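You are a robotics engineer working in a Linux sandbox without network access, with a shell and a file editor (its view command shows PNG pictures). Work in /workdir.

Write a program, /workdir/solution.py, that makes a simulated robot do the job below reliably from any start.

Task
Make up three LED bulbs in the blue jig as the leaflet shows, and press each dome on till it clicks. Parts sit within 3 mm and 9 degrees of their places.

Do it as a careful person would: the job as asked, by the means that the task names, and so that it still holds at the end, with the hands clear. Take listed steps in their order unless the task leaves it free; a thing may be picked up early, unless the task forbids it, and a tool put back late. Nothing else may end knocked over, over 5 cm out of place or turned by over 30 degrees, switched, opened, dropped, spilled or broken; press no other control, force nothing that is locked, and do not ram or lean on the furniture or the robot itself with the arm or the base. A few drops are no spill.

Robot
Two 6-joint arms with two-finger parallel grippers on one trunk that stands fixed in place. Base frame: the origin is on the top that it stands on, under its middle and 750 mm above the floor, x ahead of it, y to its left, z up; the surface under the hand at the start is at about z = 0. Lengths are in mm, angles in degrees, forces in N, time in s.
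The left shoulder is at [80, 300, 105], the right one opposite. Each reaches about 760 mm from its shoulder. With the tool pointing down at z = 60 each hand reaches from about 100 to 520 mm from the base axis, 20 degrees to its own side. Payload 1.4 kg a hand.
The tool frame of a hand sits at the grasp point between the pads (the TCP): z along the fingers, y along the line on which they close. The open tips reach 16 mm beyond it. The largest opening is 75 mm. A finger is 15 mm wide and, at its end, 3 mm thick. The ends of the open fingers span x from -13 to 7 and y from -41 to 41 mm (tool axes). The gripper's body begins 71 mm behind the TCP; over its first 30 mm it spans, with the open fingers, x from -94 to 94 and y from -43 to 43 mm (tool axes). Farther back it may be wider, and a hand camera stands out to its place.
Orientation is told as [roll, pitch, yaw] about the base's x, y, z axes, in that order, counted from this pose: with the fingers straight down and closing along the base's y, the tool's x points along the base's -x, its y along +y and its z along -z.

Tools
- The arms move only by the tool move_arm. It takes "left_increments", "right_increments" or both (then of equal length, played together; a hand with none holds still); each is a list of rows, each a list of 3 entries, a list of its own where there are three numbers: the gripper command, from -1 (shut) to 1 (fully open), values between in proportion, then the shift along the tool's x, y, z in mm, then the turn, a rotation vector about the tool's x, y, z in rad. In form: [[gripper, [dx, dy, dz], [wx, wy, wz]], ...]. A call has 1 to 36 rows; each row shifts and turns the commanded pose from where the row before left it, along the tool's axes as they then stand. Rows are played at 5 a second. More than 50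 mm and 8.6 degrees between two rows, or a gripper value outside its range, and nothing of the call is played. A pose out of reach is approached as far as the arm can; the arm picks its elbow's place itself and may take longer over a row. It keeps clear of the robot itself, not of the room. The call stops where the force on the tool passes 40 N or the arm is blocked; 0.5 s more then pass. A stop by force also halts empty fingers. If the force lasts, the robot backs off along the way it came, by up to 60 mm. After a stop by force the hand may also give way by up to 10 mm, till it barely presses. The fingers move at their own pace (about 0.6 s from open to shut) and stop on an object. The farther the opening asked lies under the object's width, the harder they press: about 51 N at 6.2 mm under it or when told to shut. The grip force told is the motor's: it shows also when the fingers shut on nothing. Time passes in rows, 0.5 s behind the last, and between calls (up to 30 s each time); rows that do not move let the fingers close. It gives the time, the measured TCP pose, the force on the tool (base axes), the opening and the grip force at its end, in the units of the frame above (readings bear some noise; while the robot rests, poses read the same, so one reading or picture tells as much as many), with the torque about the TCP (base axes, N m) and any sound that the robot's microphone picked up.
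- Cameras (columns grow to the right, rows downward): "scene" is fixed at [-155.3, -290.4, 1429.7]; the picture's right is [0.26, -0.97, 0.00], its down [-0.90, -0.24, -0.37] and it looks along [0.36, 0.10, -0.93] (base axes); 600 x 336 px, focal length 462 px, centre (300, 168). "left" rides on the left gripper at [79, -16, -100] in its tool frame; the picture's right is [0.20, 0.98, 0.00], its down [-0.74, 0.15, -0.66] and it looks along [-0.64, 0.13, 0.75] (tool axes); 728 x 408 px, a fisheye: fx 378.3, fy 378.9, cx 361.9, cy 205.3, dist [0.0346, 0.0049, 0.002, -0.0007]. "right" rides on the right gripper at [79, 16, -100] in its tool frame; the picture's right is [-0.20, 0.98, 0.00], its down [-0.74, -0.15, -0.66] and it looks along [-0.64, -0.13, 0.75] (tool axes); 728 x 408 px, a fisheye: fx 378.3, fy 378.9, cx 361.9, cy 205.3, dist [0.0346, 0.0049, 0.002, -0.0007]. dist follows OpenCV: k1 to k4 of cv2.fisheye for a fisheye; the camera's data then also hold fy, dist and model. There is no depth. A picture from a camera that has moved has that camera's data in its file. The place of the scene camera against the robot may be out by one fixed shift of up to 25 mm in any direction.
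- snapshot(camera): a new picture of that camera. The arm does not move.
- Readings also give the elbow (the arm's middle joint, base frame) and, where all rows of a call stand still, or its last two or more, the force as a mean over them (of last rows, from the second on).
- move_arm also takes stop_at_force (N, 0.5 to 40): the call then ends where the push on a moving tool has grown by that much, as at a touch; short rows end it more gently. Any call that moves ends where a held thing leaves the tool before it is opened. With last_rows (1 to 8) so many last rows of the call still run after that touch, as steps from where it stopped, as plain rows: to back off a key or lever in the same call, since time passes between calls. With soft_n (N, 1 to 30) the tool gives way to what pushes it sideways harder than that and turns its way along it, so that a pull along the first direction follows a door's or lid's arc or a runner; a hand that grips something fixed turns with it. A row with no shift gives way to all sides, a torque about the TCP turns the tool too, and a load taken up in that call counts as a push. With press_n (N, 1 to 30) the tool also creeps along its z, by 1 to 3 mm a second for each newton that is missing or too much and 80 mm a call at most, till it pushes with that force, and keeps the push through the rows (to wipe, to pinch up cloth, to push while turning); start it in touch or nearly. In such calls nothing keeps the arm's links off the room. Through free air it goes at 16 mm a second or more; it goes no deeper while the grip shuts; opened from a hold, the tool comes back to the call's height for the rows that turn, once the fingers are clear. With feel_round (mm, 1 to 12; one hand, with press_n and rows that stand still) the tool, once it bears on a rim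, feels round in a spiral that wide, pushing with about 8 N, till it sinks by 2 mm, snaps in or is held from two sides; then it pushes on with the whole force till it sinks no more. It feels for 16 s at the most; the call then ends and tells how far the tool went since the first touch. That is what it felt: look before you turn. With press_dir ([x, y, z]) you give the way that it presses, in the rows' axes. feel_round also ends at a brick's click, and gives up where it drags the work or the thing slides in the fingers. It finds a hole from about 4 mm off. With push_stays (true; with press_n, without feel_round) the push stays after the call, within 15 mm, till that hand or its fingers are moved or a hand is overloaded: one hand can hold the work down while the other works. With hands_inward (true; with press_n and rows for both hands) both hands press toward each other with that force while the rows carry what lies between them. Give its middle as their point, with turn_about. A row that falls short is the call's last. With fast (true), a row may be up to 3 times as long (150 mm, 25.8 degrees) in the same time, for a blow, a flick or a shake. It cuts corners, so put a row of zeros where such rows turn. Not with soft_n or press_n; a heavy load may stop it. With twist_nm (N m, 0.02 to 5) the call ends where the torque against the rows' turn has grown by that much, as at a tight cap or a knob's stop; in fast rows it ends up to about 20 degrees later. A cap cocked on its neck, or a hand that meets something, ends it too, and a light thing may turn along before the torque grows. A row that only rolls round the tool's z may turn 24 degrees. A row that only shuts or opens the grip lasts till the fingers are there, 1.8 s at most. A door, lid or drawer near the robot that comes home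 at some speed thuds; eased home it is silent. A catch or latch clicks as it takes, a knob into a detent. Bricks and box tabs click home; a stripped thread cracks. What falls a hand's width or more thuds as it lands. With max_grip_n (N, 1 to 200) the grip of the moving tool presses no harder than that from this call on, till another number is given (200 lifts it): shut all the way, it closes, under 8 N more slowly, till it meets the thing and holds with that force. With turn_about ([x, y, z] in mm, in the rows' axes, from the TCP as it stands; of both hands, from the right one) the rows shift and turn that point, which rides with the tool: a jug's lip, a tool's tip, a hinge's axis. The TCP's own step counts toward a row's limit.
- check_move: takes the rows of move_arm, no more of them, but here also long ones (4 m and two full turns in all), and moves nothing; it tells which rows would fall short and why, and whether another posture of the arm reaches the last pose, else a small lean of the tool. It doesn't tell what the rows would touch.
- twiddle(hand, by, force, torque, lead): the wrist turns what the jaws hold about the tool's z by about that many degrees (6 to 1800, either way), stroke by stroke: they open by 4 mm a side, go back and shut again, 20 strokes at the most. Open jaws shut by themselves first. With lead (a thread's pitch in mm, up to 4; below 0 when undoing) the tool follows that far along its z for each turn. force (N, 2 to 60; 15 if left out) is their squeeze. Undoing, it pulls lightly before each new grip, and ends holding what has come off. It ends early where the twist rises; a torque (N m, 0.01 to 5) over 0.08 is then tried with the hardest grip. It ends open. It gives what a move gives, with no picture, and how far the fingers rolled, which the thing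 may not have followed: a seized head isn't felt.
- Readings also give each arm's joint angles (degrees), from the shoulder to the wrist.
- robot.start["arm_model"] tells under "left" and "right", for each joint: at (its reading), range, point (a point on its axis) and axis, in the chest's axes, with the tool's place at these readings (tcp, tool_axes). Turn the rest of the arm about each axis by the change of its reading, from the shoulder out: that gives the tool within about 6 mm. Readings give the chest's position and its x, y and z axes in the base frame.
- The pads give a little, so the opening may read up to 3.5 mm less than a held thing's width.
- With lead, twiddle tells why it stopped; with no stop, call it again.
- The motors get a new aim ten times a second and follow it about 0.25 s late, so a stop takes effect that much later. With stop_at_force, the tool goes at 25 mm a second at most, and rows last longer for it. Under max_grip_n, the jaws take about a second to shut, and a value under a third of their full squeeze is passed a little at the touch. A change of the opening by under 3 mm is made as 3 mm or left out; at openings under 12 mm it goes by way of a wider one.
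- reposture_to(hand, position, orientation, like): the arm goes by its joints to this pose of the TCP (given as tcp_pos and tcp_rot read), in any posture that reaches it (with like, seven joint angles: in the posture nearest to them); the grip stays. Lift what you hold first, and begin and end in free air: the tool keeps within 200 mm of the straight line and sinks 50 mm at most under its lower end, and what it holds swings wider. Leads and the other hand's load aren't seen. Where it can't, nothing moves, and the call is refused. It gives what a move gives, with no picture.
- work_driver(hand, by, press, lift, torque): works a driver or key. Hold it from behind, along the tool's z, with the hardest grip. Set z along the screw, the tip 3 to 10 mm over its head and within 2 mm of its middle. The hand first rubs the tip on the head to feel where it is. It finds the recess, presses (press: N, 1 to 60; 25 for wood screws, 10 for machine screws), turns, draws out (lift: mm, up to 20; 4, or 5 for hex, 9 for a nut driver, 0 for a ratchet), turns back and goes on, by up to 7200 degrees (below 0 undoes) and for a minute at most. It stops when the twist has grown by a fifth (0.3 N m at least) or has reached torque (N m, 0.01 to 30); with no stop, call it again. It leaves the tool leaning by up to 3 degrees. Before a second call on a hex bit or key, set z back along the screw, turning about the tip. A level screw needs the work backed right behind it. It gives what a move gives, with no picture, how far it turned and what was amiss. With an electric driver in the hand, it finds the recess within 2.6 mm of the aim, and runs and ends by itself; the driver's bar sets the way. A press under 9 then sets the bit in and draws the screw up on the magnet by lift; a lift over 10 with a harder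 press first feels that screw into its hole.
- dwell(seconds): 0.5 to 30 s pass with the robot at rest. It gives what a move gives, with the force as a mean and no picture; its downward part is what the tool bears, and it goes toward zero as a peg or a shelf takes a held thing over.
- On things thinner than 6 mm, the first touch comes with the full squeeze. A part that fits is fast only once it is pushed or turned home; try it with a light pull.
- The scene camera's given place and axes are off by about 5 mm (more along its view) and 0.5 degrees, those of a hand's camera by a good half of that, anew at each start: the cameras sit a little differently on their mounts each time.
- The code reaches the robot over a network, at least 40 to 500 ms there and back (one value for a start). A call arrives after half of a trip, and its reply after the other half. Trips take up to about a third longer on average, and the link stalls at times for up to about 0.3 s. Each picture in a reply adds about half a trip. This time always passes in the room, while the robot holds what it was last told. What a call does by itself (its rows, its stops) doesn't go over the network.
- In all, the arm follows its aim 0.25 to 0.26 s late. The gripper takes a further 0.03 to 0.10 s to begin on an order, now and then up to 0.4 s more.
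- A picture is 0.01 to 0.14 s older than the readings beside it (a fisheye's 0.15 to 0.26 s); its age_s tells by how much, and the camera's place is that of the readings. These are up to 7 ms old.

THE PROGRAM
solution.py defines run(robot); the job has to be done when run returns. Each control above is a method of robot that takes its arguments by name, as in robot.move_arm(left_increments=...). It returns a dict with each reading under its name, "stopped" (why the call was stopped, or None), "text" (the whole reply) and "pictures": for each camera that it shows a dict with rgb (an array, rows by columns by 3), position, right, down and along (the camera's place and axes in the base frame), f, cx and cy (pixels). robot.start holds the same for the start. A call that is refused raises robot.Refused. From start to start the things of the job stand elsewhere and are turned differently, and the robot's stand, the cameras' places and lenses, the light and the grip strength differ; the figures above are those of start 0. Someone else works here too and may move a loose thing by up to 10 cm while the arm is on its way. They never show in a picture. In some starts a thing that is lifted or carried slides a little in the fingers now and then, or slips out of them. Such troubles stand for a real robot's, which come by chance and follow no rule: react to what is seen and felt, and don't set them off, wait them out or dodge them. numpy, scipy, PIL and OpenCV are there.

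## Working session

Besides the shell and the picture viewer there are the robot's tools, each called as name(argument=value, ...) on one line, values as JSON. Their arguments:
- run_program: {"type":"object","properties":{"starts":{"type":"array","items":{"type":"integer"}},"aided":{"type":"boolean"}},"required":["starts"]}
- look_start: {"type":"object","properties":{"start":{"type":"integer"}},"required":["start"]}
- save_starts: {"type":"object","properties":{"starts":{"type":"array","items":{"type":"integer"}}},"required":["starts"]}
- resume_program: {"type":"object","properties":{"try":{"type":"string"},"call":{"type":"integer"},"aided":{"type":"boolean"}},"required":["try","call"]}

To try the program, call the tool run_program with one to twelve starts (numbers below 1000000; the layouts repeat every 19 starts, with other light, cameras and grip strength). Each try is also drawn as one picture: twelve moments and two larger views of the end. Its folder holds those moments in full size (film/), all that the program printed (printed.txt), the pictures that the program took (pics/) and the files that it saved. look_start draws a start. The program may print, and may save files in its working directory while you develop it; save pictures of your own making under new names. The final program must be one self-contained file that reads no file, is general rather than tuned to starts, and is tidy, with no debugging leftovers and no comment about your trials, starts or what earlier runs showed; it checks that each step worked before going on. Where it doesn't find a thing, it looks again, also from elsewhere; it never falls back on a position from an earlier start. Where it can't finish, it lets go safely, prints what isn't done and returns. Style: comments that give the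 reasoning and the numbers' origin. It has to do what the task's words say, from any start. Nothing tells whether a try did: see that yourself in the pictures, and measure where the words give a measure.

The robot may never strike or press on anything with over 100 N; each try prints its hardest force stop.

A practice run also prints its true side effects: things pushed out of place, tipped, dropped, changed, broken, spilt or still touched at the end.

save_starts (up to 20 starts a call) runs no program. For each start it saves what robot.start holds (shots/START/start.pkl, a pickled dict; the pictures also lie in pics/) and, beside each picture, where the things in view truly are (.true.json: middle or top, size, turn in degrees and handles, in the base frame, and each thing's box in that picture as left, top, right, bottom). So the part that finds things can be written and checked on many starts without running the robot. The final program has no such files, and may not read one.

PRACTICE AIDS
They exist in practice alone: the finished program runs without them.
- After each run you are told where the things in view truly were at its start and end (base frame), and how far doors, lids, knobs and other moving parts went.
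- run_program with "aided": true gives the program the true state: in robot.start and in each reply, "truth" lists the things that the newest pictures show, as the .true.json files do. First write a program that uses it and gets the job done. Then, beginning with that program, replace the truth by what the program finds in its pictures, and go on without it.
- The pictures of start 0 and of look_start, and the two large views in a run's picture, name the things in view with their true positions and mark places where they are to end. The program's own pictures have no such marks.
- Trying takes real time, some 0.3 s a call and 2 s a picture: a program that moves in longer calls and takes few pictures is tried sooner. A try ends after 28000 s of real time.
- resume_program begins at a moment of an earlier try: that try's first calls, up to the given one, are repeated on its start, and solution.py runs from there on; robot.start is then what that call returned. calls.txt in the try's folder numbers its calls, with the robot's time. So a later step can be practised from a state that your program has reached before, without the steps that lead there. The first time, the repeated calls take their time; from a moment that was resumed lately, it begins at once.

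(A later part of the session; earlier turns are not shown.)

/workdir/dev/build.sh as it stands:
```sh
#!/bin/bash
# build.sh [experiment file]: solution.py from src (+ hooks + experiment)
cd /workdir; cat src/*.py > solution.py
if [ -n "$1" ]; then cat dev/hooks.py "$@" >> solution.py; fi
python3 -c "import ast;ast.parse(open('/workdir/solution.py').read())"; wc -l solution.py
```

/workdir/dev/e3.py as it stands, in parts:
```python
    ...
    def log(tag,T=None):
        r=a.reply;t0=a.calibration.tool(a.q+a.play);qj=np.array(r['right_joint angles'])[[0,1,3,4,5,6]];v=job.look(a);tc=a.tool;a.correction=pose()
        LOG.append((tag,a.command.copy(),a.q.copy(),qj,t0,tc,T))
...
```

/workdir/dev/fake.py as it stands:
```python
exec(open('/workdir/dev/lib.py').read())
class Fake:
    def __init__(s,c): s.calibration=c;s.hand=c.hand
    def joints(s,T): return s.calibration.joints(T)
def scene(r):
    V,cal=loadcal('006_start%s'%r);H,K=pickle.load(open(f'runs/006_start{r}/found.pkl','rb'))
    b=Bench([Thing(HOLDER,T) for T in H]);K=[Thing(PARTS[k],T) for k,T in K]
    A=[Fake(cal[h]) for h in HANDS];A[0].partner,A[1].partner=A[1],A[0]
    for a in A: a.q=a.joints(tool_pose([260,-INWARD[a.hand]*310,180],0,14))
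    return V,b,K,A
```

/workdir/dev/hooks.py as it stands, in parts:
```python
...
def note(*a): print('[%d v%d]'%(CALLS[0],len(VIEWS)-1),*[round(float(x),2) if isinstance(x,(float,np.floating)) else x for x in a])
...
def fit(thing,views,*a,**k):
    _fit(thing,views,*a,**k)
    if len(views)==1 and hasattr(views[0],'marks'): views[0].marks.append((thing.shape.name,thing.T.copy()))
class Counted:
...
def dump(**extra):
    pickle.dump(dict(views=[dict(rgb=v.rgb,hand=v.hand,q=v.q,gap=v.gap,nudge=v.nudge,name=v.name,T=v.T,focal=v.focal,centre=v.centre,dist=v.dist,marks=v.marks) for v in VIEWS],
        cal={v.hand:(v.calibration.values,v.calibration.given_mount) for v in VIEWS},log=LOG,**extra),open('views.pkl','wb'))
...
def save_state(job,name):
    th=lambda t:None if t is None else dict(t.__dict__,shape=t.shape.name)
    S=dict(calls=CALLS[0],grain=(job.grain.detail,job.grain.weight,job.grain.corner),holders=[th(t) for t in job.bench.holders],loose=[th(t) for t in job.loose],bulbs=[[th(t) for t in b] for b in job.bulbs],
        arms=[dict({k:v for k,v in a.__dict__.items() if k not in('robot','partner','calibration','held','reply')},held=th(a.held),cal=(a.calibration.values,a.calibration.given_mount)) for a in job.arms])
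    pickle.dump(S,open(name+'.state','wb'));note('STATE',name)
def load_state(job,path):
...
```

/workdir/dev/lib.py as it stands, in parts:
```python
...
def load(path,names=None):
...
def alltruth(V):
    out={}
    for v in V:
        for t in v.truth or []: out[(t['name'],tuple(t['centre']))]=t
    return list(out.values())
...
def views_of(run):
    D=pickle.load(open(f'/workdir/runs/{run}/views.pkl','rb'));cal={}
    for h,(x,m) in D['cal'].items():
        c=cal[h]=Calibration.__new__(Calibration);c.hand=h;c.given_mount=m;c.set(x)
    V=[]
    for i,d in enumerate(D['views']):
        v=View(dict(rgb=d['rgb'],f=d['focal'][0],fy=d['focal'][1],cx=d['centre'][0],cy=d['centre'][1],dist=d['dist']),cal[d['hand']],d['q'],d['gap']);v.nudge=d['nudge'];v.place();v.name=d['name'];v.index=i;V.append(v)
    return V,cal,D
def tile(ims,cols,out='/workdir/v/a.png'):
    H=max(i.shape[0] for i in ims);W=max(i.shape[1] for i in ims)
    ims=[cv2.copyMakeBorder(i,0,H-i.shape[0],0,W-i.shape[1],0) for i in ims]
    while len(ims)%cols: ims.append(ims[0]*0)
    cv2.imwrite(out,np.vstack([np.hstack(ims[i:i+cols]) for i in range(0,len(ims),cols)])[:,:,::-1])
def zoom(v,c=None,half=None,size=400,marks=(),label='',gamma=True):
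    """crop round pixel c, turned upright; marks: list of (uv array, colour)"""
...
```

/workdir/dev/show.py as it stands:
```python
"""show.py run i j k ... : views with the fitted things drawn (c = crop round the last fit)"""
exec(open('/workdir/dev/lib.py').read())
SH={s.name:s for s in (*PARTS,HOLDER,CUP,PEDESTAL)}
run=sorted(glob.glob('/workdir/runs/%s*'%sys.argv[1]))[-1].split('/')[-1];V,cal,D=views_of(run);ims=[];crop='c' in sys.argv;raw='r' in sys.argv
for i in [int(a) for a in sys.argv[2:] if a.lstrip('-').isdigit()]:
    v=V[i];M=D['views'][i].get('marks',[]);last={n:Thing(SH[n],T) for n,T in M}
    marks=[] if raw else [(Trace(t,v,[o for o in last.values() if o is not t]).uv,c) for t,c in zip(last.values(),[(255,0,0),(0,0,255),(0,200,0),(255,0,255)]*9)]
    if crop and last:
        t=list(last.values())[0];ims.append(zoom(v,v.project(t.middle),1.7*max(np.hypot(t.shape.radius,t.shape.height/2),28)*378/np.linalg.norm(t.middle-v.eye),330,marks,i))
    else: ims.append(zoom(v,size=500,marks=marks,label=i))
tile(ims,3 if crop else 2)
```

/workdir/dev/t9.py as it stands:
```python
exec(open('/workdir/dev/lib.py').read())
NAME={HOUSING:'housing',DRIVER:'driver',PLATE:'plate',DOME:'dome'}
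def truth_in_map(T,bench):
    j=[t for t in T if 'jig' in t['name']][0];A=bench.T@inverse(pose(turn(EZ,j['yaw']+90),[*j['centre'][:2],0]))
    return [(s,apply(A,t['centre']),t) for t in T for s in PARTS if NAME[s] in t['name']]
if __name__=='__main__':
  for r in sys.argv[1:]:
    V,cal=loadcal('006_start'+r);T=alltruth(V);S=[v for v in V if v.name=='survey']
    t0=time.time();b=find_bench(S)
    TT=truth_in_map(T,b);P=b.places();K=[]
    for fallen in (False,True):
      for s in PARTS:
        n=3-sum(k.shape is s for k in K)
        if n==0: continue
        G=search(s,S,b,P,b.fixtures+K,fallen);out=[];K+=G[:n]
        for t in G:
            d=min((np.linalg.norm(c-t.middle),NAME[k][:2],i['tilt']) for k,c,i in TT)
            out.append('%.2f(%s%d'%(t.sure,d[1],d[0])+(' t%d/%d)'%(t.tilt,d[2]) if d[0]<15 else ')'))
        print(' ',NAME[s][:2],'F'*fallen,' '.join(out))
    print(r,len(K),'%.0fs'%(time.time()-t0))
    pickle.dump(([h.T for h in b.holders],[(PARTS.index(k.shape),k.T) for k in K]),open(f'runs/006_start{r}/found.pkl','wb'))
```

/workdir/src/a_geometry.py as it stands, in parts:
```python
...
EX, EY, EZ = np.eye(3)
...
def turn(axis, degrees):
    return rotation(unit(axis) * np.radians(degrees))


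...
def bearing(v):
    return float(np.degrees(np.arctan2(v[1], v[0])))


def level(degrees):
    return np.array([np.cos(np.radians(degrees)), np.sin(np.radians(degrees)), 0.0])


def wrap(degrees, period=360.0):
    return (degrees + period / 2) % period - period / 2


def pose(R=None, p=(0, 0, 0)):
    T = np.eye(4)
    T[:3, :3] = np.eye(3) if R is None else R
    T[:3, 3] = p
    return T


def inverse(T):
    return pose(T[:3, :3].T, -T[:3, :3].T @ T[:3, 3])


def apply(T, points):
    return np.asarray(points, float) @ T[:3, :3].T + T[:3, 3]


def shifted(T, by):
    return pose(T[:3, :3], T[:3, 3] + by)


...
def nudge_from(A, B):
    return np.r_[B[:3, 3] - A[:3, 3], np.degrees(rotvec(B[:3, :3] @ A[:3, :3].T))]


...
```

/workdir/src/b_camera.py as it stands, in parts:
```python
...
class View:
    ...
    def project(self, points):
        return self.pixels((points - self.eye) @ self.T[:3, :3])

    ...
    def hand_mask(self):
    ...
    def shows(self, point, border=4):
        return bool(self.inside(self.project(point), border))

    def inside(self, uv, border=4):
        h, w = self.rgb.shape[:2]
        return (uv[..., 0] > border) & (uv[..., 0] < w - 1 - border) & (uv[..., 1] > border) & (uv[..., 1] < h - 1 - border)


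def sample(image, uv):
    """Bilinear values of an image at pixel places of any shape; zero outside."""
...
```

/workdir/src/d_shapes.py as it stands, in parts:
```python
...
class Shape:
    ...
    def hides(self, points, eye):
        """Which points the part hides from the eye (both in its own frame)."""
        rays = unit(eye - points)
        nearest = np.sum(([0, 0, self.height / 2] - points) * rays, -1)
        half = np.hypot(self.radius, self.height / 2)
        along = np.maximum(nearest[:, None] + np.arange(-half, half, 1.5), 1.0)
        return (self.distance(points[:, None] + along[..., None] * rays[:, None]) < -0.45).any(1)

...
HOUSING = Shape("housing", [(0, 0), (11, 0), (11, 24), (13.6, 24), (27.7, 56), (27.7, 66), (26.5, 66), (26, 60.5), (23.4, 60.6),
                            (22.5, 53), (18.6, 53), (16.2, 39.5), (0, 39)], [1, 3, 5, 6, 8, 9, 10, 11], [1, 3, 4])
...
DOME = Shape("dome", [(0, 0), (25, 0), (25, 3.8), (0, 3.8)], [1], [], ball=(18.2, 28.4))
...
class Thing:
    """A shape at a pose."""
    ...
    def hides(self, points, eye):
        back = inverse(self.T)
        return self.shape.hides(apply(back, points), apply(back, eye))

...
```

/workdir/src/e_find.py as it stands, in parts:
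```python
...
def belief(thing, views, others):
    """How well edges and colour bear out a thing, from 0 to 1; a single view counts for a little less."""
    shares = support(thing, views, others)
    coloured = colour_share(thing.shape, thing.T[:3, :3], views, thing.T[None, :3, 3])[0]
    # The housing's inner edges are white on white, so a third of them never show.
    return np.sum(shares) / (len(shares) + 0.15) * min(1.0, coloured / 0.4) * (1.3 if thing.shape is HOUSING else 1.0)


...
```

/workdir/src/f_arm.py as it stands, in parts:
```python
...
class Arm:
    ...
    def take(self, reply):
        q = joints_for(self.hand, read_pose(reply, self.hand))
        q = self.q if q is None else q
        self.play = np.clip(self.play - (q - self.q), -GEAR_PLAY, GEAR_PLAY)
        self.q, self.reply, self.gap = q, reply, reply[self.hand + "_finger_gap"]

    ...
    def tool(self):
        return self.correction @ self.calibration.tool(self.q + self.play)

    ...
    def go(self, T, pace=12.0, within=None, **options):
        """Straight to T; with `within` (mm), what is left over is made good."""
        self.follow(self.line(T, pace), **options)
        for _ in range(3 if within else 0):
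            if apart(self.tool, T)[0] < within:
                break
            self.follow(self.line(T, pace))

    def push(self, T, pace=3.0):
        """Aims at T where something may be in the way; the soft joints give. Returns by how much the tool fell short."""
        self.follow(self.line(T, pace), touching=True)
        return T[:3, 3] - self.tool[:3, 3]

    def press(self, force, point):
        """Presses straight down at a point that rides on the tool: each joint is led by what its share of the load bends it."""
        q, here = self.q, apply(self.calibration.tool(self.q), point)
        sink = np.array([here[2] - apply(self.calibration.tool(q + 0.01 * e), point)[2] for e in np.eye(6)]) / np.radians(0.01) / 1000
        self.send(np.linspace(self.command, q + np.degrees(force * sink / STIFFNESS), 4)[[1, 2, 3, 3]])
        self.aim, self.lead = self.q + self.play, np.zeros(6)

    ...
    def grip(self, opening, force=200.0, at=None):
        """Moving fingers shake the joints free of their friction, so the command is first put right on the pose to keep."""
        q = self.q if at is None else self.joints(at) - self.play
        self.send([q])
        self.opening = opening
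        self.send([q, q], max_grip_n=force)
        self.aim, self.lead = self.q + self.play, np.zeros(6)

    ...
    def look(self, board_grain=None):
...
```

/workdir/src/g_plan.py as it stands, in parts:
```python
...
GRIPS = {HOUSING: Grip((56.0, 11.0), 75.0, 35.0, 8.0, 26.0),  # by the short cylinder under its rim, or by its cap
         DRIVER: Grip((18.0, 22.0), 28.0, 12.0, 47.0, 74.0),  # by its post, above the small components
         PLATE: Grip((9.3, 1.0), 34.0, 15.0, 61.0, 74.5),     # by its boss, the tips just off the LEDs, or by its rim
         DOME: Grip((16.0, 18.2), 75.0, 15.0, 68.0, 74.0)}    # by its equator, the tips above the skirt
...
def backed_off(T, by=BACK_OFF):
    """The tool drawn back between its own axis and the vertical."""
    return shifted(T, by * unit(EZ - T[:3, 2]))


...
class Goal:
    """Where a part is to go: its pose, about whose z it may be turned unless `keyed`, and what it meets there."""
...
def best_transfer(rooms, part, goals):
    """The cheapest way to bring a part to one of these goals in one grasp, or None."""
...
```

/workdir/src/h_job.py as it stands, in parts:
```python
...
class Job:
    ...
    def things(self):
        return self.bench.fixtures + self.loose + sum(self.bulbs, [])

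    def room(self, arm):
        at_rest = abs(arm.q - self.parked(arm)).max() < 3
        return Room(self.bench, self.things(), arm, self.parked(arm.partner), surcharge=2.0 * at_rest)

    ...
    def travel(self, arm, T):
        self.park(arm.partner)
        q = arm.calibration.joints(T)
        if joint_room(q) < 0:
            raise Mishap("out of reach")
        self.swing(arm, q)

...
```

View /workdir/start0/pics/000_scene.png

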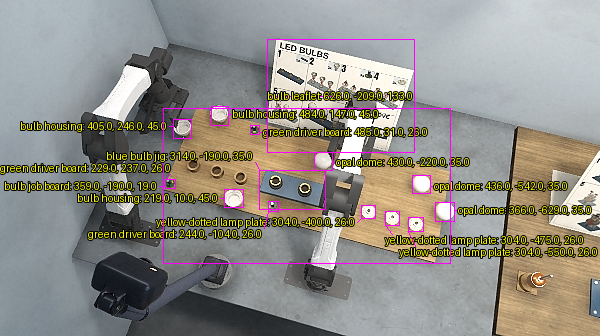

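```bash
cd /workdir; grep -v "joints allow\|KEY taken" runs/016_start0/printed.txt | sed -n '68,140p'; python3 dev/show.py 016 0 1 3 5 6 8 11 12 14 c
```

```text
[138 v15] 0.0 [-2.18  0.09 -0.46] [-0.5 -1.6  2.1]
[139 v15] -2.0 [-2.27 -0.19 -2.38] [2.2 0.4 5.5]
[140 v16] held [-0.31  0.16  1.29 -0.17  4.12  0.04] 0.29
[140 v16] part [ 2.57  0.52 -0.56] 3.64
[142 v16] released [ 0.01  0.06  0.11  0.04 -0.05  0.  ]
[145 v17] seated [ 1.85 -0.26 -1.4 ] 1.02 0.54
[145 v17] STATE p2
[150 v18] take dome right 20 [-0.25 -0.18  0.03  0.19 -0.08 -0.  ] 0.7
[152 v18] at [-0.81  0.81 -1.48  0.04  0.1  -0.11]
[154 v18] gap 56.1 56.4 [-0.56  0.9  -1.42  0.08  0.09  0.01] 13.3
[157 v19] held [ 2.21  0.6  -0.58  0.88  6.03 -0.36] 0.66
[157 v19] nest [ 0.47 -0.42  0.12 -0.    0.    0.  ]
[158 v19] go [-0.46 -0.66 -0.71  0.12  0.    0.06]
[159 v20] held [-1.77  0.18  1.02 -0.49 -3.79  0.2 ] 0.71
[159 v20] off [ 0.21 -0.63 -1.71  2.24 -3.04  0.03]
[160 v20] go [-0.39 -0.85 -3.22  0.07  0.26 -0.47]
[161 v21] held [ 1.29 -0.43 -1.39  1.23 -1.36 -0.49] 0.66
[161 v21] off [-2.24 -1.74 -3.02 -0.38 -1.66 -0.45]
[162 v21] go [ 0.74 -0.    0.9   0.07 -0.   -0.07]
[163 v21] 5.0 [-2.61 -0.39 -1.42] [2.5 1.1 2.8]
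[164 v21] 1.5 [-3.88 -0.89 -4.17] [2.9 0.9 4.5]
[165 v21] press 4 [ 3.26  0.86  4.52  0.45 -1.11  0.16] [0.1 0.  3.5]
[166 v21] press 8 [ 1.62  0.62  2.62  0.34 -0.5   0.2 ] [-0.5  0.   7.4]
[167 v21] press 12 [-3.45 -0.87 -0.25 -0.04  0.9   0.26] [-0.8  0.2 10.2]
[168 v21] press 16 [-6.05 -1.61 -3.38 -0.22  1.61  0.28] [-0.2  0.4 13.8]
[169 v21] press 20 [-17.65  -7.49 -23.8   -2.5    6.4    0.13] [1.9 0.9 5.4]
[170 v21] press 25 [-26.29 -11.77 -45.56  -4.3   10.3    0.09] [0.4 0.2 7.8]
[172 v22] held [ 0.75 -0.07  0.38 -0.    0.05  0.  ] 0.02
[172 v22] part [-28.06 -13.87 -44.94] 10.8
[174 v22] released [ 0.12  0.    0.09  0.   -0.03  0.06]
[177 v23] seated [-27.27 -13.61 -44.34] 10.61 0.04
[177 v23] STATE p3
```

View /workdir/v/a.png

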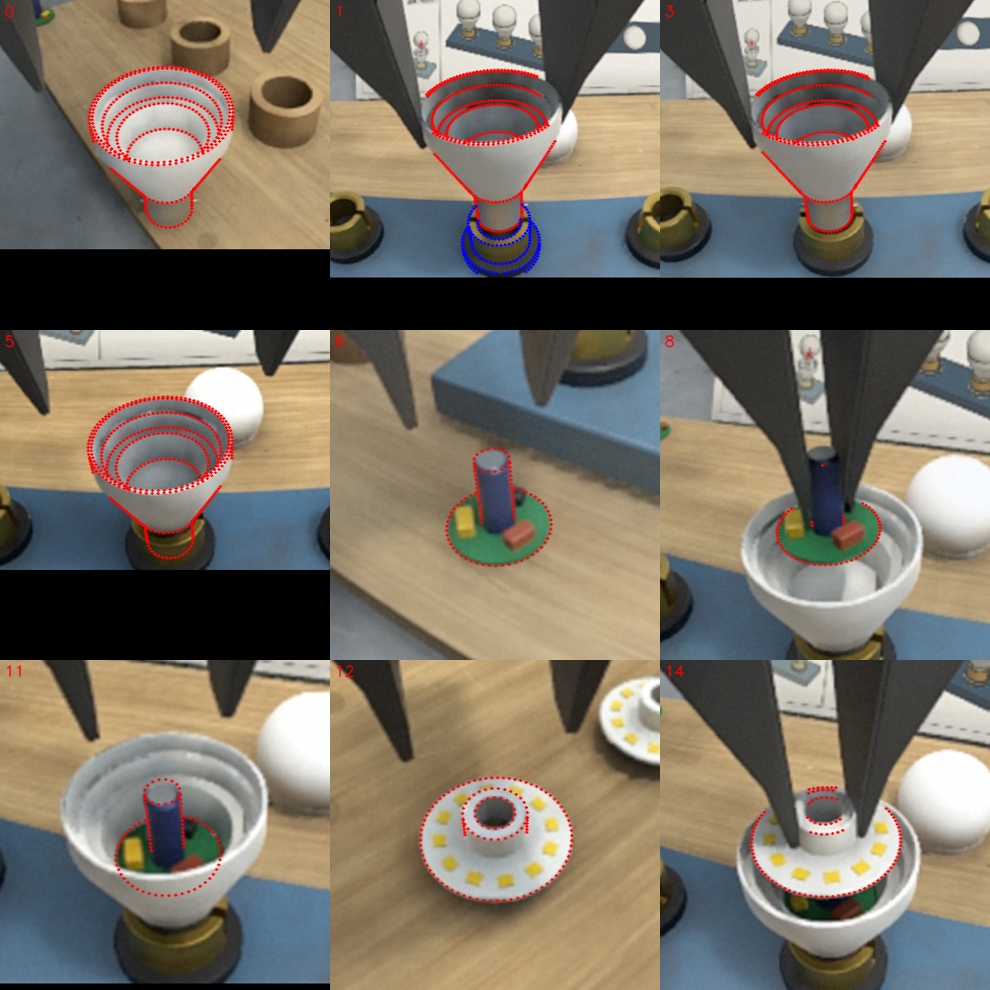

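```bash
cd /workdir; cat > dev/e4.py <<'EOF'
def run(robot):
    robot=Counted(robot);job=Job(robot);load_state(job,'/workdir/runs/016_start0/p2.state')
    try:
        holder=job.bench.holders[1];nest=job.bulbs[1][0]
        part=[t for t in job.loose if t.shape is DOME][-1]
        g=GRIPS[DOME];g.force=40
        base=pose(job.bench.T[:3,:3]@turn(EZ,90),holder.at(0))
        goal=Goal(shifted(base,g.seat*EZ),lift=g.entry-g.seat+15,met=[holder]+job.bulbs[1])
        plan=best_transfer([job.room(a) for a in job.arms[1:]],part,[goal]);arm=plan.arm
        job.take(plan,part)
        G=plan.part_at
        at=lambda dz:shifted(G,dz*EZ)@inverse(arm.held.T)
        def study(v):
            p=Thing(DOME,arm.tool@arm.held.T);b=arm.held.T
            fit(p,[v],[1.5,1,1.5,.3,.5,.3],axes=arm.tool[:3,:3]);arm.held.T=inverse(arm.tool)@p.T;note('held',nudge_from(b,arm.held.T),belief(p,[v],[]));return p
        e=g.entry-g.seat
        job.travel(arm,at(e+15));v=job.look(arm);p=study(v)
        b=nest.T;fit(nest,[v],[1,1,.2,1,1,0],[p]);note('nest',nudge_from(b,nest.T),nest.tilt,nest.at(63)-holder.at(0));G[:2,3]=nest.at(63)[:2]
        arm.go(at(e+4),pace=5);note('go',nudge_from(at(e+4),arm.tool))
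        for k in range(2):
            v=job.look(arm);study(v);note('off',nudge_from(at(e+4),arm.tool))
            arm.go(at(e+3-k),pace=5);note('go',nudge_from(at(e+3-k),arm.tool))
        for dz in np.r_[np.arange(e-1,0,-2.5),0,-2]:
            short=arm.push(at(dz));note(dz,short,rd(arm))
            if short[2]<-3: break
        v=job.look(arm);p=study(v);note('part',p.T[:3,3]-G[:3,3],p.tilt)
        save_state(job,'d0')
        for f in (4,7,10,13,16,19,22,25,28,31):
            arm.press(f,arm.held.at(0));d=nudge_from(at(0),arm.tool);note('press',f,d,rd(arm),arm.gap)
            if d[2]<-8: break
        print(arm.reply['text'])
        v=job.look(arm);p=study(v);note('part',p.T[:3,3]-G[:3,3],p.tilt)
        arm.press(0,arm.held.at(0));note('eased',nudge_from(at(0),arm.tool),rd(arm))
        T=arm.tool;arm.grip(plan.grasp.opening);note('released',nudge_from(T,arm.tool));arm.held=None
        arm.go(backed_off(arm.tool,20),pace=5);arm.go(backed_off(arm.tool,25));v=job.look(arm)
        fit(p,[v],[1,1,2,2,2,0],job.things());note('seated',p.T[:3,3]-G[:3,3],p.tilt,belief(p,[v],job.things()))
    finally: dump()
EOF
dev/build.sh dev/e4.py; python3 - <<'EOF'
exec(open('/workdir/dev/lib.py').read())
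L=pickle.load(open('runs/005_start0/log.pkl','rb'));print([(i,e['name']) for i,e in enumerate(L)])
L=pickle.load(open('runs/006_start1/log.pkl','rb'));print([(i,e['name']) for i,e in enumerate(L)])
EOF
ls v runs/004_start0/pics | head -60
```

```text
1420 solution.py
[(0, None), (1, None), (2, None), (3, None), (4, None), (5, None), (6, None), (7, None), (8, None), (9, None), (10, None), (11, None), (12, None), (13, None), (14, None), (15, None), (16, None), (17, None), (18, None), (19, None), (20, None), (21, None), (22, None), (23, None), (24, None), (25, None), (26, None), (27, None), (28, None), (29, None), (30, None), (31, None), (32, None), (33, None), (34, None), (35, None), (36, None), (37, None), (38, None), (39, None), (40, None), (41, None), (42, None), (43, None), (44, None), (45, None), (46, None), (47, None), (48, None), (49, None), (50, None), (51, None), (52, None), (53, None), (54, None), (55, None), (56, None), (57, None)]
[(0, 'survey'), (1, 'survey'), (2, 'survey'), (3, 'survey'), (4, 'survey'), (5, 'survey'), (6, 'survey'), (7, 'survey'), (8, 'survey'), (9, 'survey'), (10, 'survey'), (11, 'survey'), (12, 'survey'), (13, 'survey'), (14, 'survey'), (15, 'grip'), (16, 'grip'), (17, 'grip'), (18, 'grip'), (19, 'survey'), (20, 'survey'), (21, 'survey'), (22, 'survey'), (23, 'survey'), (24, 'survey'), (25, 'survey'), (26, 'survey'), (27, 'survey'), (28, 'survey'), (29, 'survey'), (30, 'survey'), (31, 'survey'), (32, 'survey'), (33, 'survey'), (34, 'grip'), (35, 'grip'), (36, 'grip'), (37, 'grip')]
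runs/004_start0/pics:
000_left.json
000_left.png
000_right.json
000_right.png
000_scene.json
000_scene.png

v:
a.png
b.png
d
m005_start0.png
m006_start1.png
m006_start13.png
m006_start16.png
m006_start17.png
m006_start2.png
m006_start5.png
m006_start6.png
m006_start8.png
m1.png
m17.png
m2.png
m6.png
```

resume_program(try="016_start0", call=145)

```text
start 0: the program crashed; ended at 225 s after 18 calls; force stops 0; side effects: bulb dome is still touched; picture: runs/020_start0/film.png
truly, at the start (base frame, mm): bulb housing middle [219.0, 10.0, 45.0], turned -36.0 degrees; green driver board middle [485.0, 31.0, 26.0], turned -47.0 degrees; yellow-dotted lamp plate middle [304.0, -400.0, 26.0], turned -90.0 degrees; bulb housing middle [484.0, 147.0, 45.0], turned 123.0 degrees; green driver board middle [244.0, -104.0, 26.0], turned -107.0 degrees; yellow-dotted lamp plate middle [304.0, -475.0, 26.0], turned -90.0 degrees; bulb housing middle [405.0, 246.0, 45.0], turned 159.0 degrees; green driver board middle [229.0, 237.0, 26.0], turned 66.0 degrees; yellow-dotted lamp plate middle [304.0, -550.0, 26.0], turned -90.0 degrees; opal dome middle [430.0, -220.0, 35.0], turned -148.0 degrees; opal dome middle [436.0, -542.0, 35.0], turned 166.0 degrees; opal dome middle [366.0, -629.0, 35.0], turned 64.0 degrees; bulb job board middle [359.0, -190.0, 19.0], turned -90.0 degrees; blue bulb jig middle [314.0, -190.0, 35.0], turned -90.0 degrees; bulb leaflet middle [626.0, -209.0, 133.0], turned -90.0 degrees
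truly, at the end (base frame, mm): bulb housing middle [314.0, -190.0, 73.0], turned -87.0 degrees; green driver board middle [485.0, 31.0, 26.0], turned -47.0 degrees; yellow-dotted lamp plate middle [315.0, -190.0, 99.0], turned -32.0 degrees; bulb housing middle [484.0, 147.0, 45.0], turned 123.0 degrees; yellow-dotted lamp plate middle [304.0, -475.0, 26.0], turned -90.0 degrees; bulb housing middle [405.0, 246.0, 45.0], turned 159.0 degrees; green driver board middle [229.0, 237.0, 26.0], turned 66.0 degrees; yellow-dotted lamp plate middle [304.0, -550.0, 26.0], turned -90.0 degrees; opal dome middle [314.0, -191.0, 127.0], turned -151.0 degrees; opal dome middle [436.0, -542.0, 35.0], turned 166.0 degrees; opal dome middle [366.0, -629.0, 35.0], turned 64.0 degrees; blue bulb jig middle [314.0, -190.0, 35.0], turned -90.0 degrees; bulb job board middle [359.0, -190.0, 19.0], turned -90.0 degrees; bulb leaflet middle [626.0, -209.0, 133.0], turned -90.0 degrees
[150 v0] take dome right 20 [-0.2  -0.11  0.05  0.25 -0.13 -0.  ] 0.72
[152 v0] at [ 0.06 -1.01 -1.12  0.21  0.    0.  ]
[154 v0] gap 55.8 56.4 [-0.57 -0.99 -1.26  0.21  0.05  0.01] 40.5
[157 v1] held [-0.09 -0.76  0.93 -0.    0.13  0.  ] 0.68
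[157 v1] nest [ 0.28 -0.24 -0.02  0.16  0.23  0.  ] 0.42 [ 0.93 -0.15 70.54]
[158 v1] go [ 0.06 -0.81 -1.24 -0.   -0.05 -0.14]
[159 v2] held [ 0.15  0.   -0.19 -0.13  0.15  0.05] 0.76
[159 v2] off [ 0.29 -0.84 -1.33  0.02  0.1  -0.12]
[160 v2] go [ 0.22 -0.69 -0.34 -0.    0.09 -0.08]
[161 v3] held [ 0.08  0.05 -0.04 -0.12  0.18  0.04] 0.77
[161 v3] off [ 0.29 -0.76 -1.32  0.06  0.32 -0.15]
[162 v3] go [ 0.63 -0.41 -0.05  0.09  0.23 -0.12]
Traceback (most recent call last):
  File "solution.py", line 1407, in run
    short=arm.push(at(dz));note(dz,short,rd(arm))
                                         ^^
NameError: name 'rd' is not defined. Did you mean: 'id'?
```

```bash
cd /workdir; echo "def rd(a): r=a.reply;return np.array(r[a.hand+'_contact_force'])" >> dev/hooks.py; dev/build.sh dev/e4.py; python3 - <<'EOF'
exec(open('/workdir/dev/lib.py').read())
V,cal,D=views_of('020_start0')
v=V[1];cv2.imwrite('v/a.png',zoom(v,size=1000)[:,:,::-1])
EOF
```

```text
1421 solution.py
```

resume_program(try="016_start0", call=145)

```text
start 0: the program ran to its end; ended at 246 s after 37 calls; force stops 0; side effects: none; picture: runs/021_start0/film.png
truly, at the start (base frame, mm): bulb housing middle [219.0, 10.0, 45.0], turned -36.0 degrees; green driver board middle [485.0, 31.0, 26.0], turned -47.0 degrees; yellow-dotted lamp plate middle [304.0, -400.0, 26.0], turned -90.0 degrees; bulb housing middle [484.0, 147.0, 45.0], turned 123.0 degrees; green driver board middle [244.0, -104.0, 26.0], turned -107.0 degrees; yellow-dotted lamp plate middle [304.0, -475.0, 26.0], turned -90.0 degrees; bulb housing middle [405.0, 246.0, 45.0], turned 159.0 degrees; green driver board middle [229.0, 237.0, 26.0], turned 66.0 degrees; yellow-dotted lamp plate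 middle [304.0, -550.0, 26.0], turned -90.0 degrees; opal dome middle [430.0, -220.0, 35.0], turned -148.0 degrees; opal dome middle [436.0, -542.0, 35.0], turned 166.0 degrees; opal dome middle [366.0, -629.0, 35.0], turned 64.0 degrees; bulb job board middle [359.0, -190.0, 19.0], turned -90.0 degrees; blue bulb jig middle [314.0, -190.0, 35.0], turned -90.0 degrees; bulb leaflet middle [626.0, -209.0, 133.0], turned -90.0 degrees
truly, at the end (base frame, mm): bulb housing middle [314.0, -190.0, 73.0], turned -88.0 degrees; green driver board middle [485.0, 31.0, 26.0], turned -47.0 degrees; bulb housing middle [484.0, 147.0, 45.0], turned 123.0 degrees; yellow-dotted lamp plate middle [304.0, -475.0, 26.0], turned -90.0 degrees; bulb housing middle [405.0, 246.0, 45.0], turned 159.0 degrees; green driver board middle [229.0, 237.0, 26.0], turned 66.0 degrees; yellow-dotted lamp plate middle [304.0, -550.0, 26.0], turned -90.0 degrees; opal dome middle [314.0, -190.0, 123.0], turned -151.0 degrees; opal dome middle [436.0, -542.0, 35.0], turned 166.0 degrees; opal dome middle [366.0, -629.0, 35.0], turned 64.0 degrees; blue bulb jig middle [314.0, -190.0, 35.0], turned -90.0 degrees; bulb job board middle [359.0, -190.0, 19.0], turned -90.0 degrees; bulb leaflet middle [626.0, -209.0, 133.0], turned -90.0 degrees
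-2.01  0.28  0.38  0.12] 39.8
[157 v1] held [ 0.02  0.6   0.62  0.02  0.02 -0.01] 0.77
[157 v1] nest [ 0.47 -0.42 -0.02 -0.12  0.04  0.  ] 0.25 [ 0.91 -0.03 70.54]
[158 v1] go [ 0.53 -1.08 -2.11 -0.54  0.51 -0.45]
[159 v2] held [ 0.01  0.05 -0.04 -0.16  0.05  0.06] 0.73
[159 v2] off [ 1.37 -1.42 -2.28 -0.25  0.56 -0.45]
[160 v2] go [ 0.49 -1.7  -2.29 -0.23  0.26 -0.11]
[161 v3] held [ 0.2  -0.02 -0.09 -0.02  0.39  0.01] 0.63
[161 v3] off [ 0.47 -1.99 -3.67 -0.47  0.68 -0.04]
[162 v3] go [-0.6  -0.31 -0.62  0.18 -0.3  -0.13]
[163 v3] 5.0 [0.62 0.09 1.15] [-0.1  0.8  1.3]
[164 v3] 2.5 [0.79 0.15 0.42] [0.6 0.3 1.6]
[165 v3] 0.0 [ 0.52  0.05 -0.44] [-0.1  0.6  3.4]
[166 v3] -2.0 [ 0.25 -0.06 -2.17] [0.4 0.3 4.6]
[167 v4] held [-1.22 -0.13  0.98  0.01  0.19 -0.  ] 0.55
[167 v4] part [1.12 0.83 0.46] 0.19
[167 v4] STATE d0
[168 v4] press 4 [ 0.99  0.81  0.16  0.13  0.29 -0.05] [0.1 0.4 4.6] 55.8
[169 v4] press 7 [ 0.85  0.96 -0.1   0.25  0.41 -0.06] [-0.5  1.   7.2] 55.8
[170 v4] press 10 [ 0.51  0.83 -0.63  0.58  0.64 -0.14] [-2.6  0.1  8.2] 55.8
[171 v4] press 13 [ 0.04  0.67 -1.18  0.59  0.76 -0.15] [-1.6  0.3 12. ] 55.8
[172 v4] press 16 [-0.16  0.56 -1.57  0.79  1.01 -0.2 ] [-1.8  0.7 14.7] 55.8
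[173 v4] KEY heard snap
[173 v4] press 19 [-1.22  0.21 -2.94  0.8   1.36 -0.24] [-0.7  1.  17.5] 55.8
[174 v4] press 22 [-2.58 -0.33 -4.61  0.81  1.74 -0.17] [-0.4  2.1 20.1] 55.8
[175 v4] press 25 [-3.99 -0.39 -8.12  0.7   2.44 -0.13] [ 0.3  1.5 22.2] 55.8
time: 239.3
left_tcp_pos: [250.3, 319.6, 186.4]
left_tcp_rot: [1.6, -12.6, 8.8]
left_contact_force: [0.3, -0.4, 0.2]
left_torque: [-0.02, 0.0, -0.01]
left_finger_gap: 75.1
left_finger_force: 0.1
left_joint angles: [-4.6, -17.4, 0.0, 104.2, 80.7, 92.5, 4.1]
left_elbow: [1.0, 295.0, 357.0]
right_tcp_pos: [308.7, -182.8, 125.7]
right_tcp_rot: [0.4, -23.6, 32.5]
right_contact_force: [0.3, 1.5, 22.2]
right_torque: [-0.1, 0.11, -0.08]
right_finger_gap: 55.8
right_finger_force: 40.0
right_joint angles: [24.2, -11.4, 0.0, 115.2, 53.0, 86.3, -7.7]
right_elbow: [29.9, -313.1, 363.8]
right joints allow a turn about the tool's z of: [130.0, -110.0]
chest position: [-0.1, 0.1, 104.9]
chest axes: [[1.0, 0.0, 0.0002], [0.0, 1.0, -0.0001], [-0.0002, 0.0001, 1.0]]
[176 v5] held [-1.53 -0.17  1.12 -0.03  0.11  0.01] 0.48
[176 v5] part [-3.4   0.79 -9.11] 2.6
[177 v5] eased [ 2.83  0.59 -1.97  1.18  0.81 -0.33] [-0.2  1.2  5.9]
[179 v5] released [ 0.62 -0.67  0.71  0.1  -0.13 -0.09]
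[182 v6] seated [ -2.19   0.46 -10.06] 1.2 0.21
```

View /workdir/v/a.png

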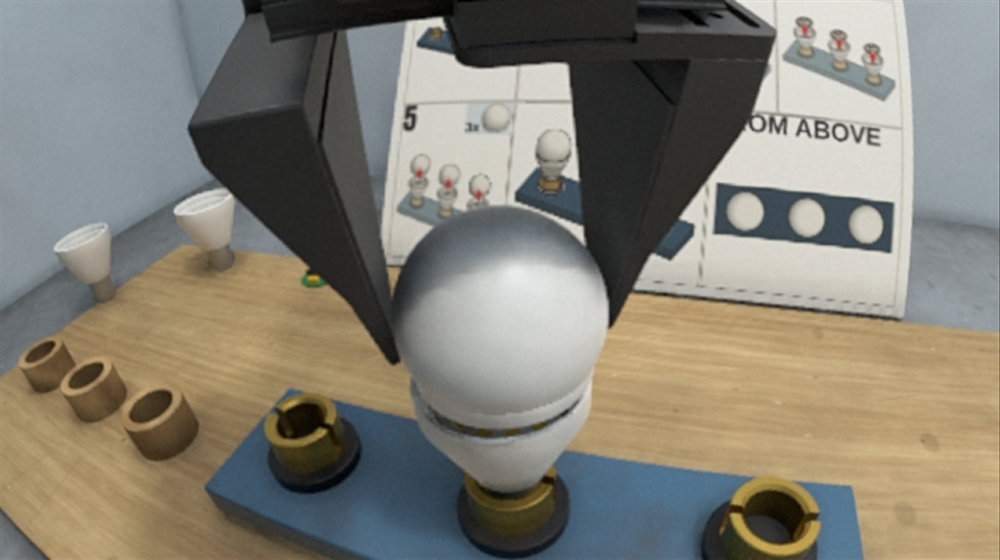

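```bash
cd /workdir; python3 - <<'EOF'
exec(open('/workdir/dev/lib.py').read())
V,cal,D=views_of('021_start0')
tile([zoom(V[i],np.array([355,160]),130,400,label=i) for i in (3,4,5,6)],4)
for i in (3,4,5,6): print(V[i].nudge)
EOF
```

```text
[ 0.2  -0.43 -0.09  0.01  0.13  0.02]
[ 0.11 -0.19  0.49 -0.02  0.05 -0.03]
[0. 0. 0. 0. 0. 0.]
[-0.63 -0.12  0.23 -0.01  0.1  -0.  ]
```

View /workdir/v/a.png

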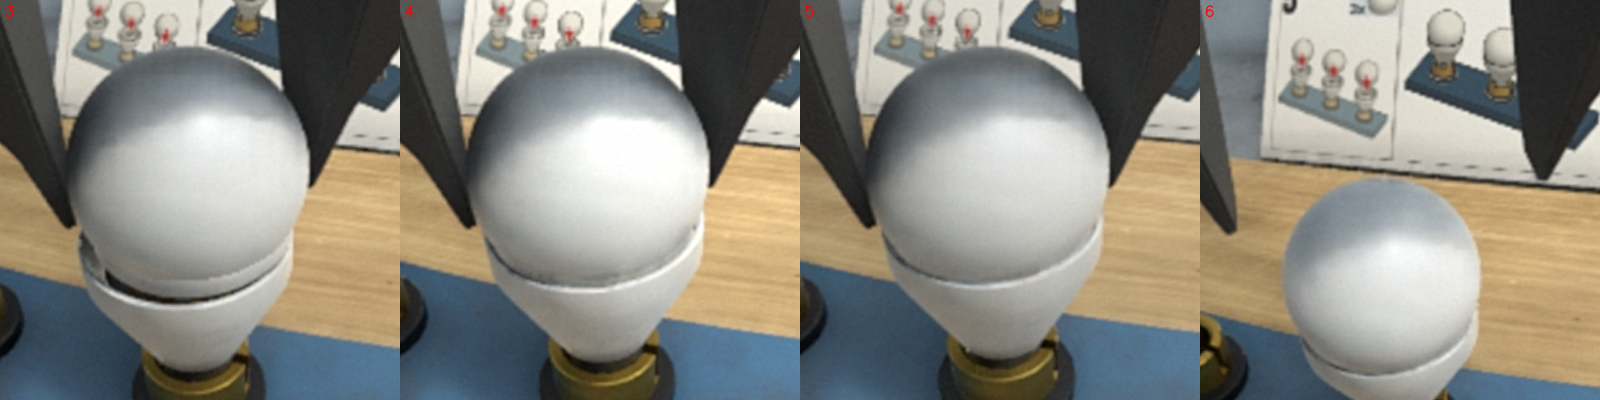

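```bash
cd /workdir
cat > dev/t10.py <<'EOF'
exec(open('/workdir/dev/t9.py').read().split("if __name__")[0])
exec(open('/workdir/dev/fake.py').read().split('\n',1)[1])
def housings(r):
    V,b,K,A=scene(r);T=alltruth(V);TT=truth_in_map(T,b);j=[t for t in T if 'jig' in t['name']][0]
    for h in K:
        if h.shape is HOUSING:
            d,i=min(((np.linalg.norm(c-h.middle),i) for k,c,i in TT if k is HOUSING),key=lambda p:p[0])
            yield [v for v in V if v.name=='survey'],h,i['yaw']+bearing(b.T[:3,0])-(j['yaw']+90),K+b.fixtures
if __name__=='__main__':
    ims=[]
    for r in sys.argv[1:]:
        for V,h,yaw,K in housings(r):
            if h.tilt>20: continue
            N=sorted([v for v in V if v.shows(h.at(6))],key=lambda v:np.linalg.norm(v.eye-h.at(6)))[:6]
            for v in N:
                d=np.linalg.norm(v.eye-h.at(6));P=h.at(6)+np.array([16*level(yaw),-16*level(yaw)])
                ims.append(zoom(v,v.project(h.at(8)),24*378/d,170,[(v.project(P),(255,0,0))],'%d'%d))
            ims+=[ims[-1]*0]*(6-len(N))
    tile(ims,6)
EOF
python3 dev/t10.py 2 13
```

```text
(no output)
```

View /workdir/v/a.png

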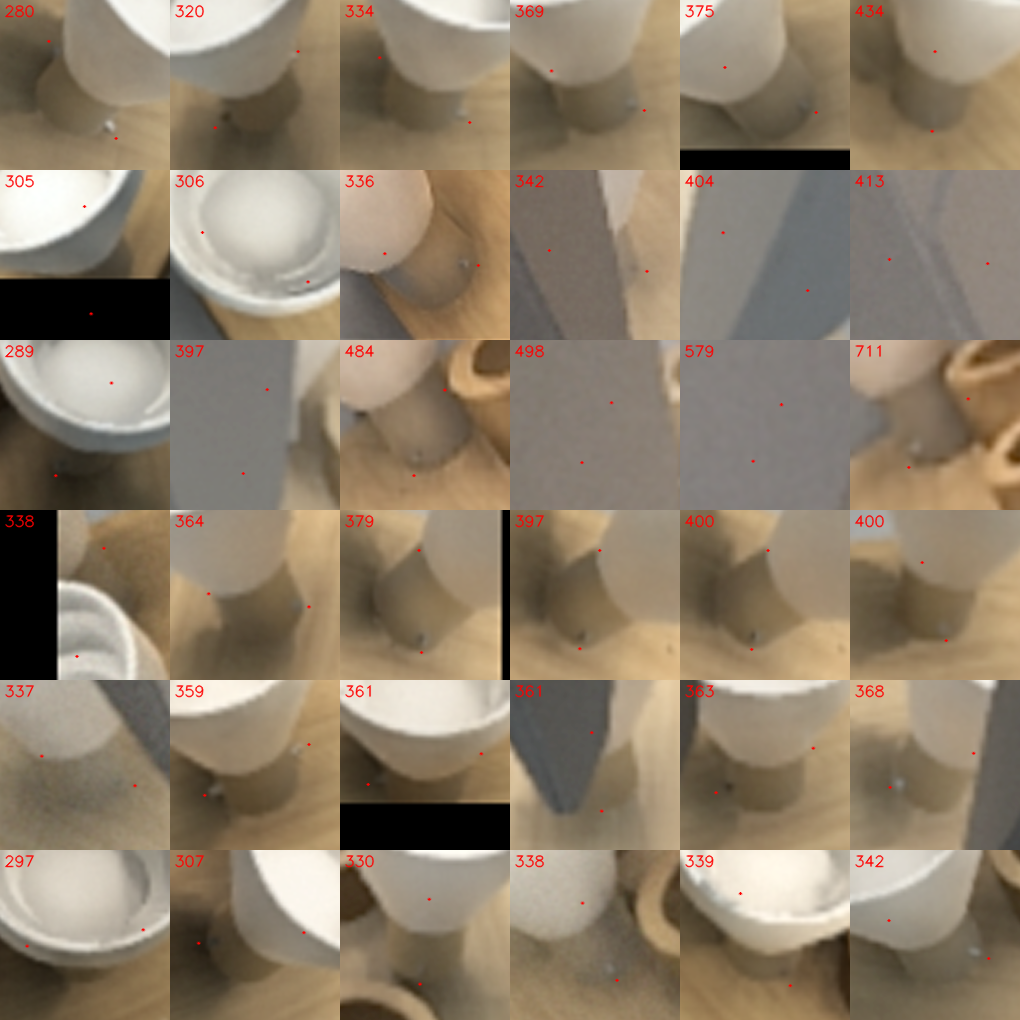

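```bash
cd /workdir; cat > dev/t11.py <<'EOF'
exec(open('/workdir/dev/t10.py').read().rsplit("if __name__",1)[0])
PIN_R,PIN_Z=12.3,6.0
def pin_scores(housing, views, others, R=PIN_R,Z=PIN_Z,ring=2.4,w=2.0,cap=0.15):
    angles=np.arange(0,360,3)
    pins=apply(housing.T,np.array([R*level(a) for a in angles])+Z*EZ)
    round_=np.array([level(a)[:2] for a in range(0,360,30)])
    total,weight=np.zeros((2,len(angles)))
    for view in views:
        uv=view.project(pins);distance=np.linalg.norm(pins[0]-view.eye)
        seen=view.inside(uv,8)&(sample(view.hand_mask(),uv)==0)
        if distance>450 or not seen.any(): continue
        for o in [housing]+others: seen&=~o.hides(pins,view.eye)
        tones=np.log(cv2.GaussianBlur(view.rgb.astype(np.float32),(0,0),0.8)+20)@np.float32([[0.33,w],[0.34,0],[0.33,-w]])
        around=sample(tones,uv[:,None]+(1.2+ring*view.focal[0]/distance)*round_)
        c=sample(tones,uv)[:,None]
        spot=np.linalg.norm(c-(around[:,:6]+around[:,6:])/2,axis=-1).min(1)
        # along an edge, one neighbour always looks the same
        spot=np.minimum(spot,np.linalg.norm(c-around,axis=-1).min(1)*1.5)
        spot=np.minimum(spot,cap)
        if seen.sum()>10:
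            total+=seen*(spot-np.median(spot[seen]));weight+=seen
    return total.reshape(2,-1).sum(0),weight.reshape(2,-1).sum(0)
if __name__=='__main__':
    C=[(r,*x) for r in '1 2 5 6 8 13 16 17'.split() for x in housings(r)]
    def ev(show=False,**k):
        E=[];M=[]
        for r,V,h,yaw,K in C:
            if h.tilt>20: continue
            s,w=pin_scores(h,V,[o for o in K if o is not h and np.linalg.norm(o.middle-h.middle)<200],**k);s=ndimage.gaussian_filter1d(s,1.2,mode='wrap')
            a=np.arange(0,180,3)+bearing(h.T[:3,0]);e=wrap(a[s.argmax()]-yaw,180);near=abs(wrap(a-yaw,180))<20
            E.append(e);M.append((s[near].max()-s[~near].max())/s.max())
            if show: print(r,'err %.0f'%e,'peak %.3f other %.3f'%(s[near].max(),s[~near].max()),w[s.argmax()])
        E=np.array(E);print(k,'ok',np.sum(abs(E)<10),'/',len(E),'med %.1f'%np.median(abs(E)),'margin %.2f'%np.mean(M))
    ev(True)
    for k in [dict(Z=5),dict(Z=7),dict(Z=8),dict(R=11.7),dict(R=13),dict(ring=1.6),dict(ring=3.2),dict(w=1),dict(w=3)]: ev(**k)
EOF
python3 dev/t11.py
```

```text
1 err 0 peak 0.585 other 0.365 9.0
1 err -2 peak 0.189 other 0.109 3.0
2 err 2 peak 0.632 other 0.175 9.0
2 err -3 peak 0.104 other 0.063 1.0
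2 err -1 peak 0.104 other 0.032 1.0
5 err 3 peak 0.400 other 0.081 6.0
5 err -3 peak 0.129 other 0.043 2.0
6 err 2 peak 0.583 other 0.225 12.0
6 err 2 peak 0.382 other 0.081 7.0
6 err 61 peak 0.050 other 0.112 3.0
8 err 1 peak 0.810 other 0.156 10.0
8 err -5 peak 0.392 other 0.122 7.0
8 err -4 peak 0.534 other 0.119 8.0
13 err 2 peak 0.785 other 0.231 7.0
13 err -0 peak 0.841 other 0.101 13.0
13 err -0 peak 0.429 other 0.145 6.0
16 err 5 peak 0.302 other 0.043 5.0
16 err 68 peak 0.070 other 0.080 3.0
17 err 2 peak 0.551 other 0.232 10.0
17 err 83 peak 0.120 other 0.138 4.0
17 err 6 peak 0.242 other 0.047 2.0
{} ok 18 / 21 med 2.2 margin 0.54
{'Z': 5} ok 16 / 21 med 3.2 margin 0.41
{'Z': 7} ok 18 / 21 med 1.6 margin 0.55
{'Z': 8} ok 15 / 21 med 2.4 margin 0.49
{'R': 11.7} ok 20 / 21 med 1.7 margin 0.61
{'R': 13} ok 16 / 21 med 2.8 margin 0.42
{'ring': 1.6} ok 18 / 21 med 1.9 margin 0.52
{'ring': 3.2} ok 19 / 21 med 2.8 margin 0.55
{'w': 1} ok 18 / 21 med 2.0 margin 0.51
{'w': 3} ok 19 / 21 med 2.2 margin 0.53
```

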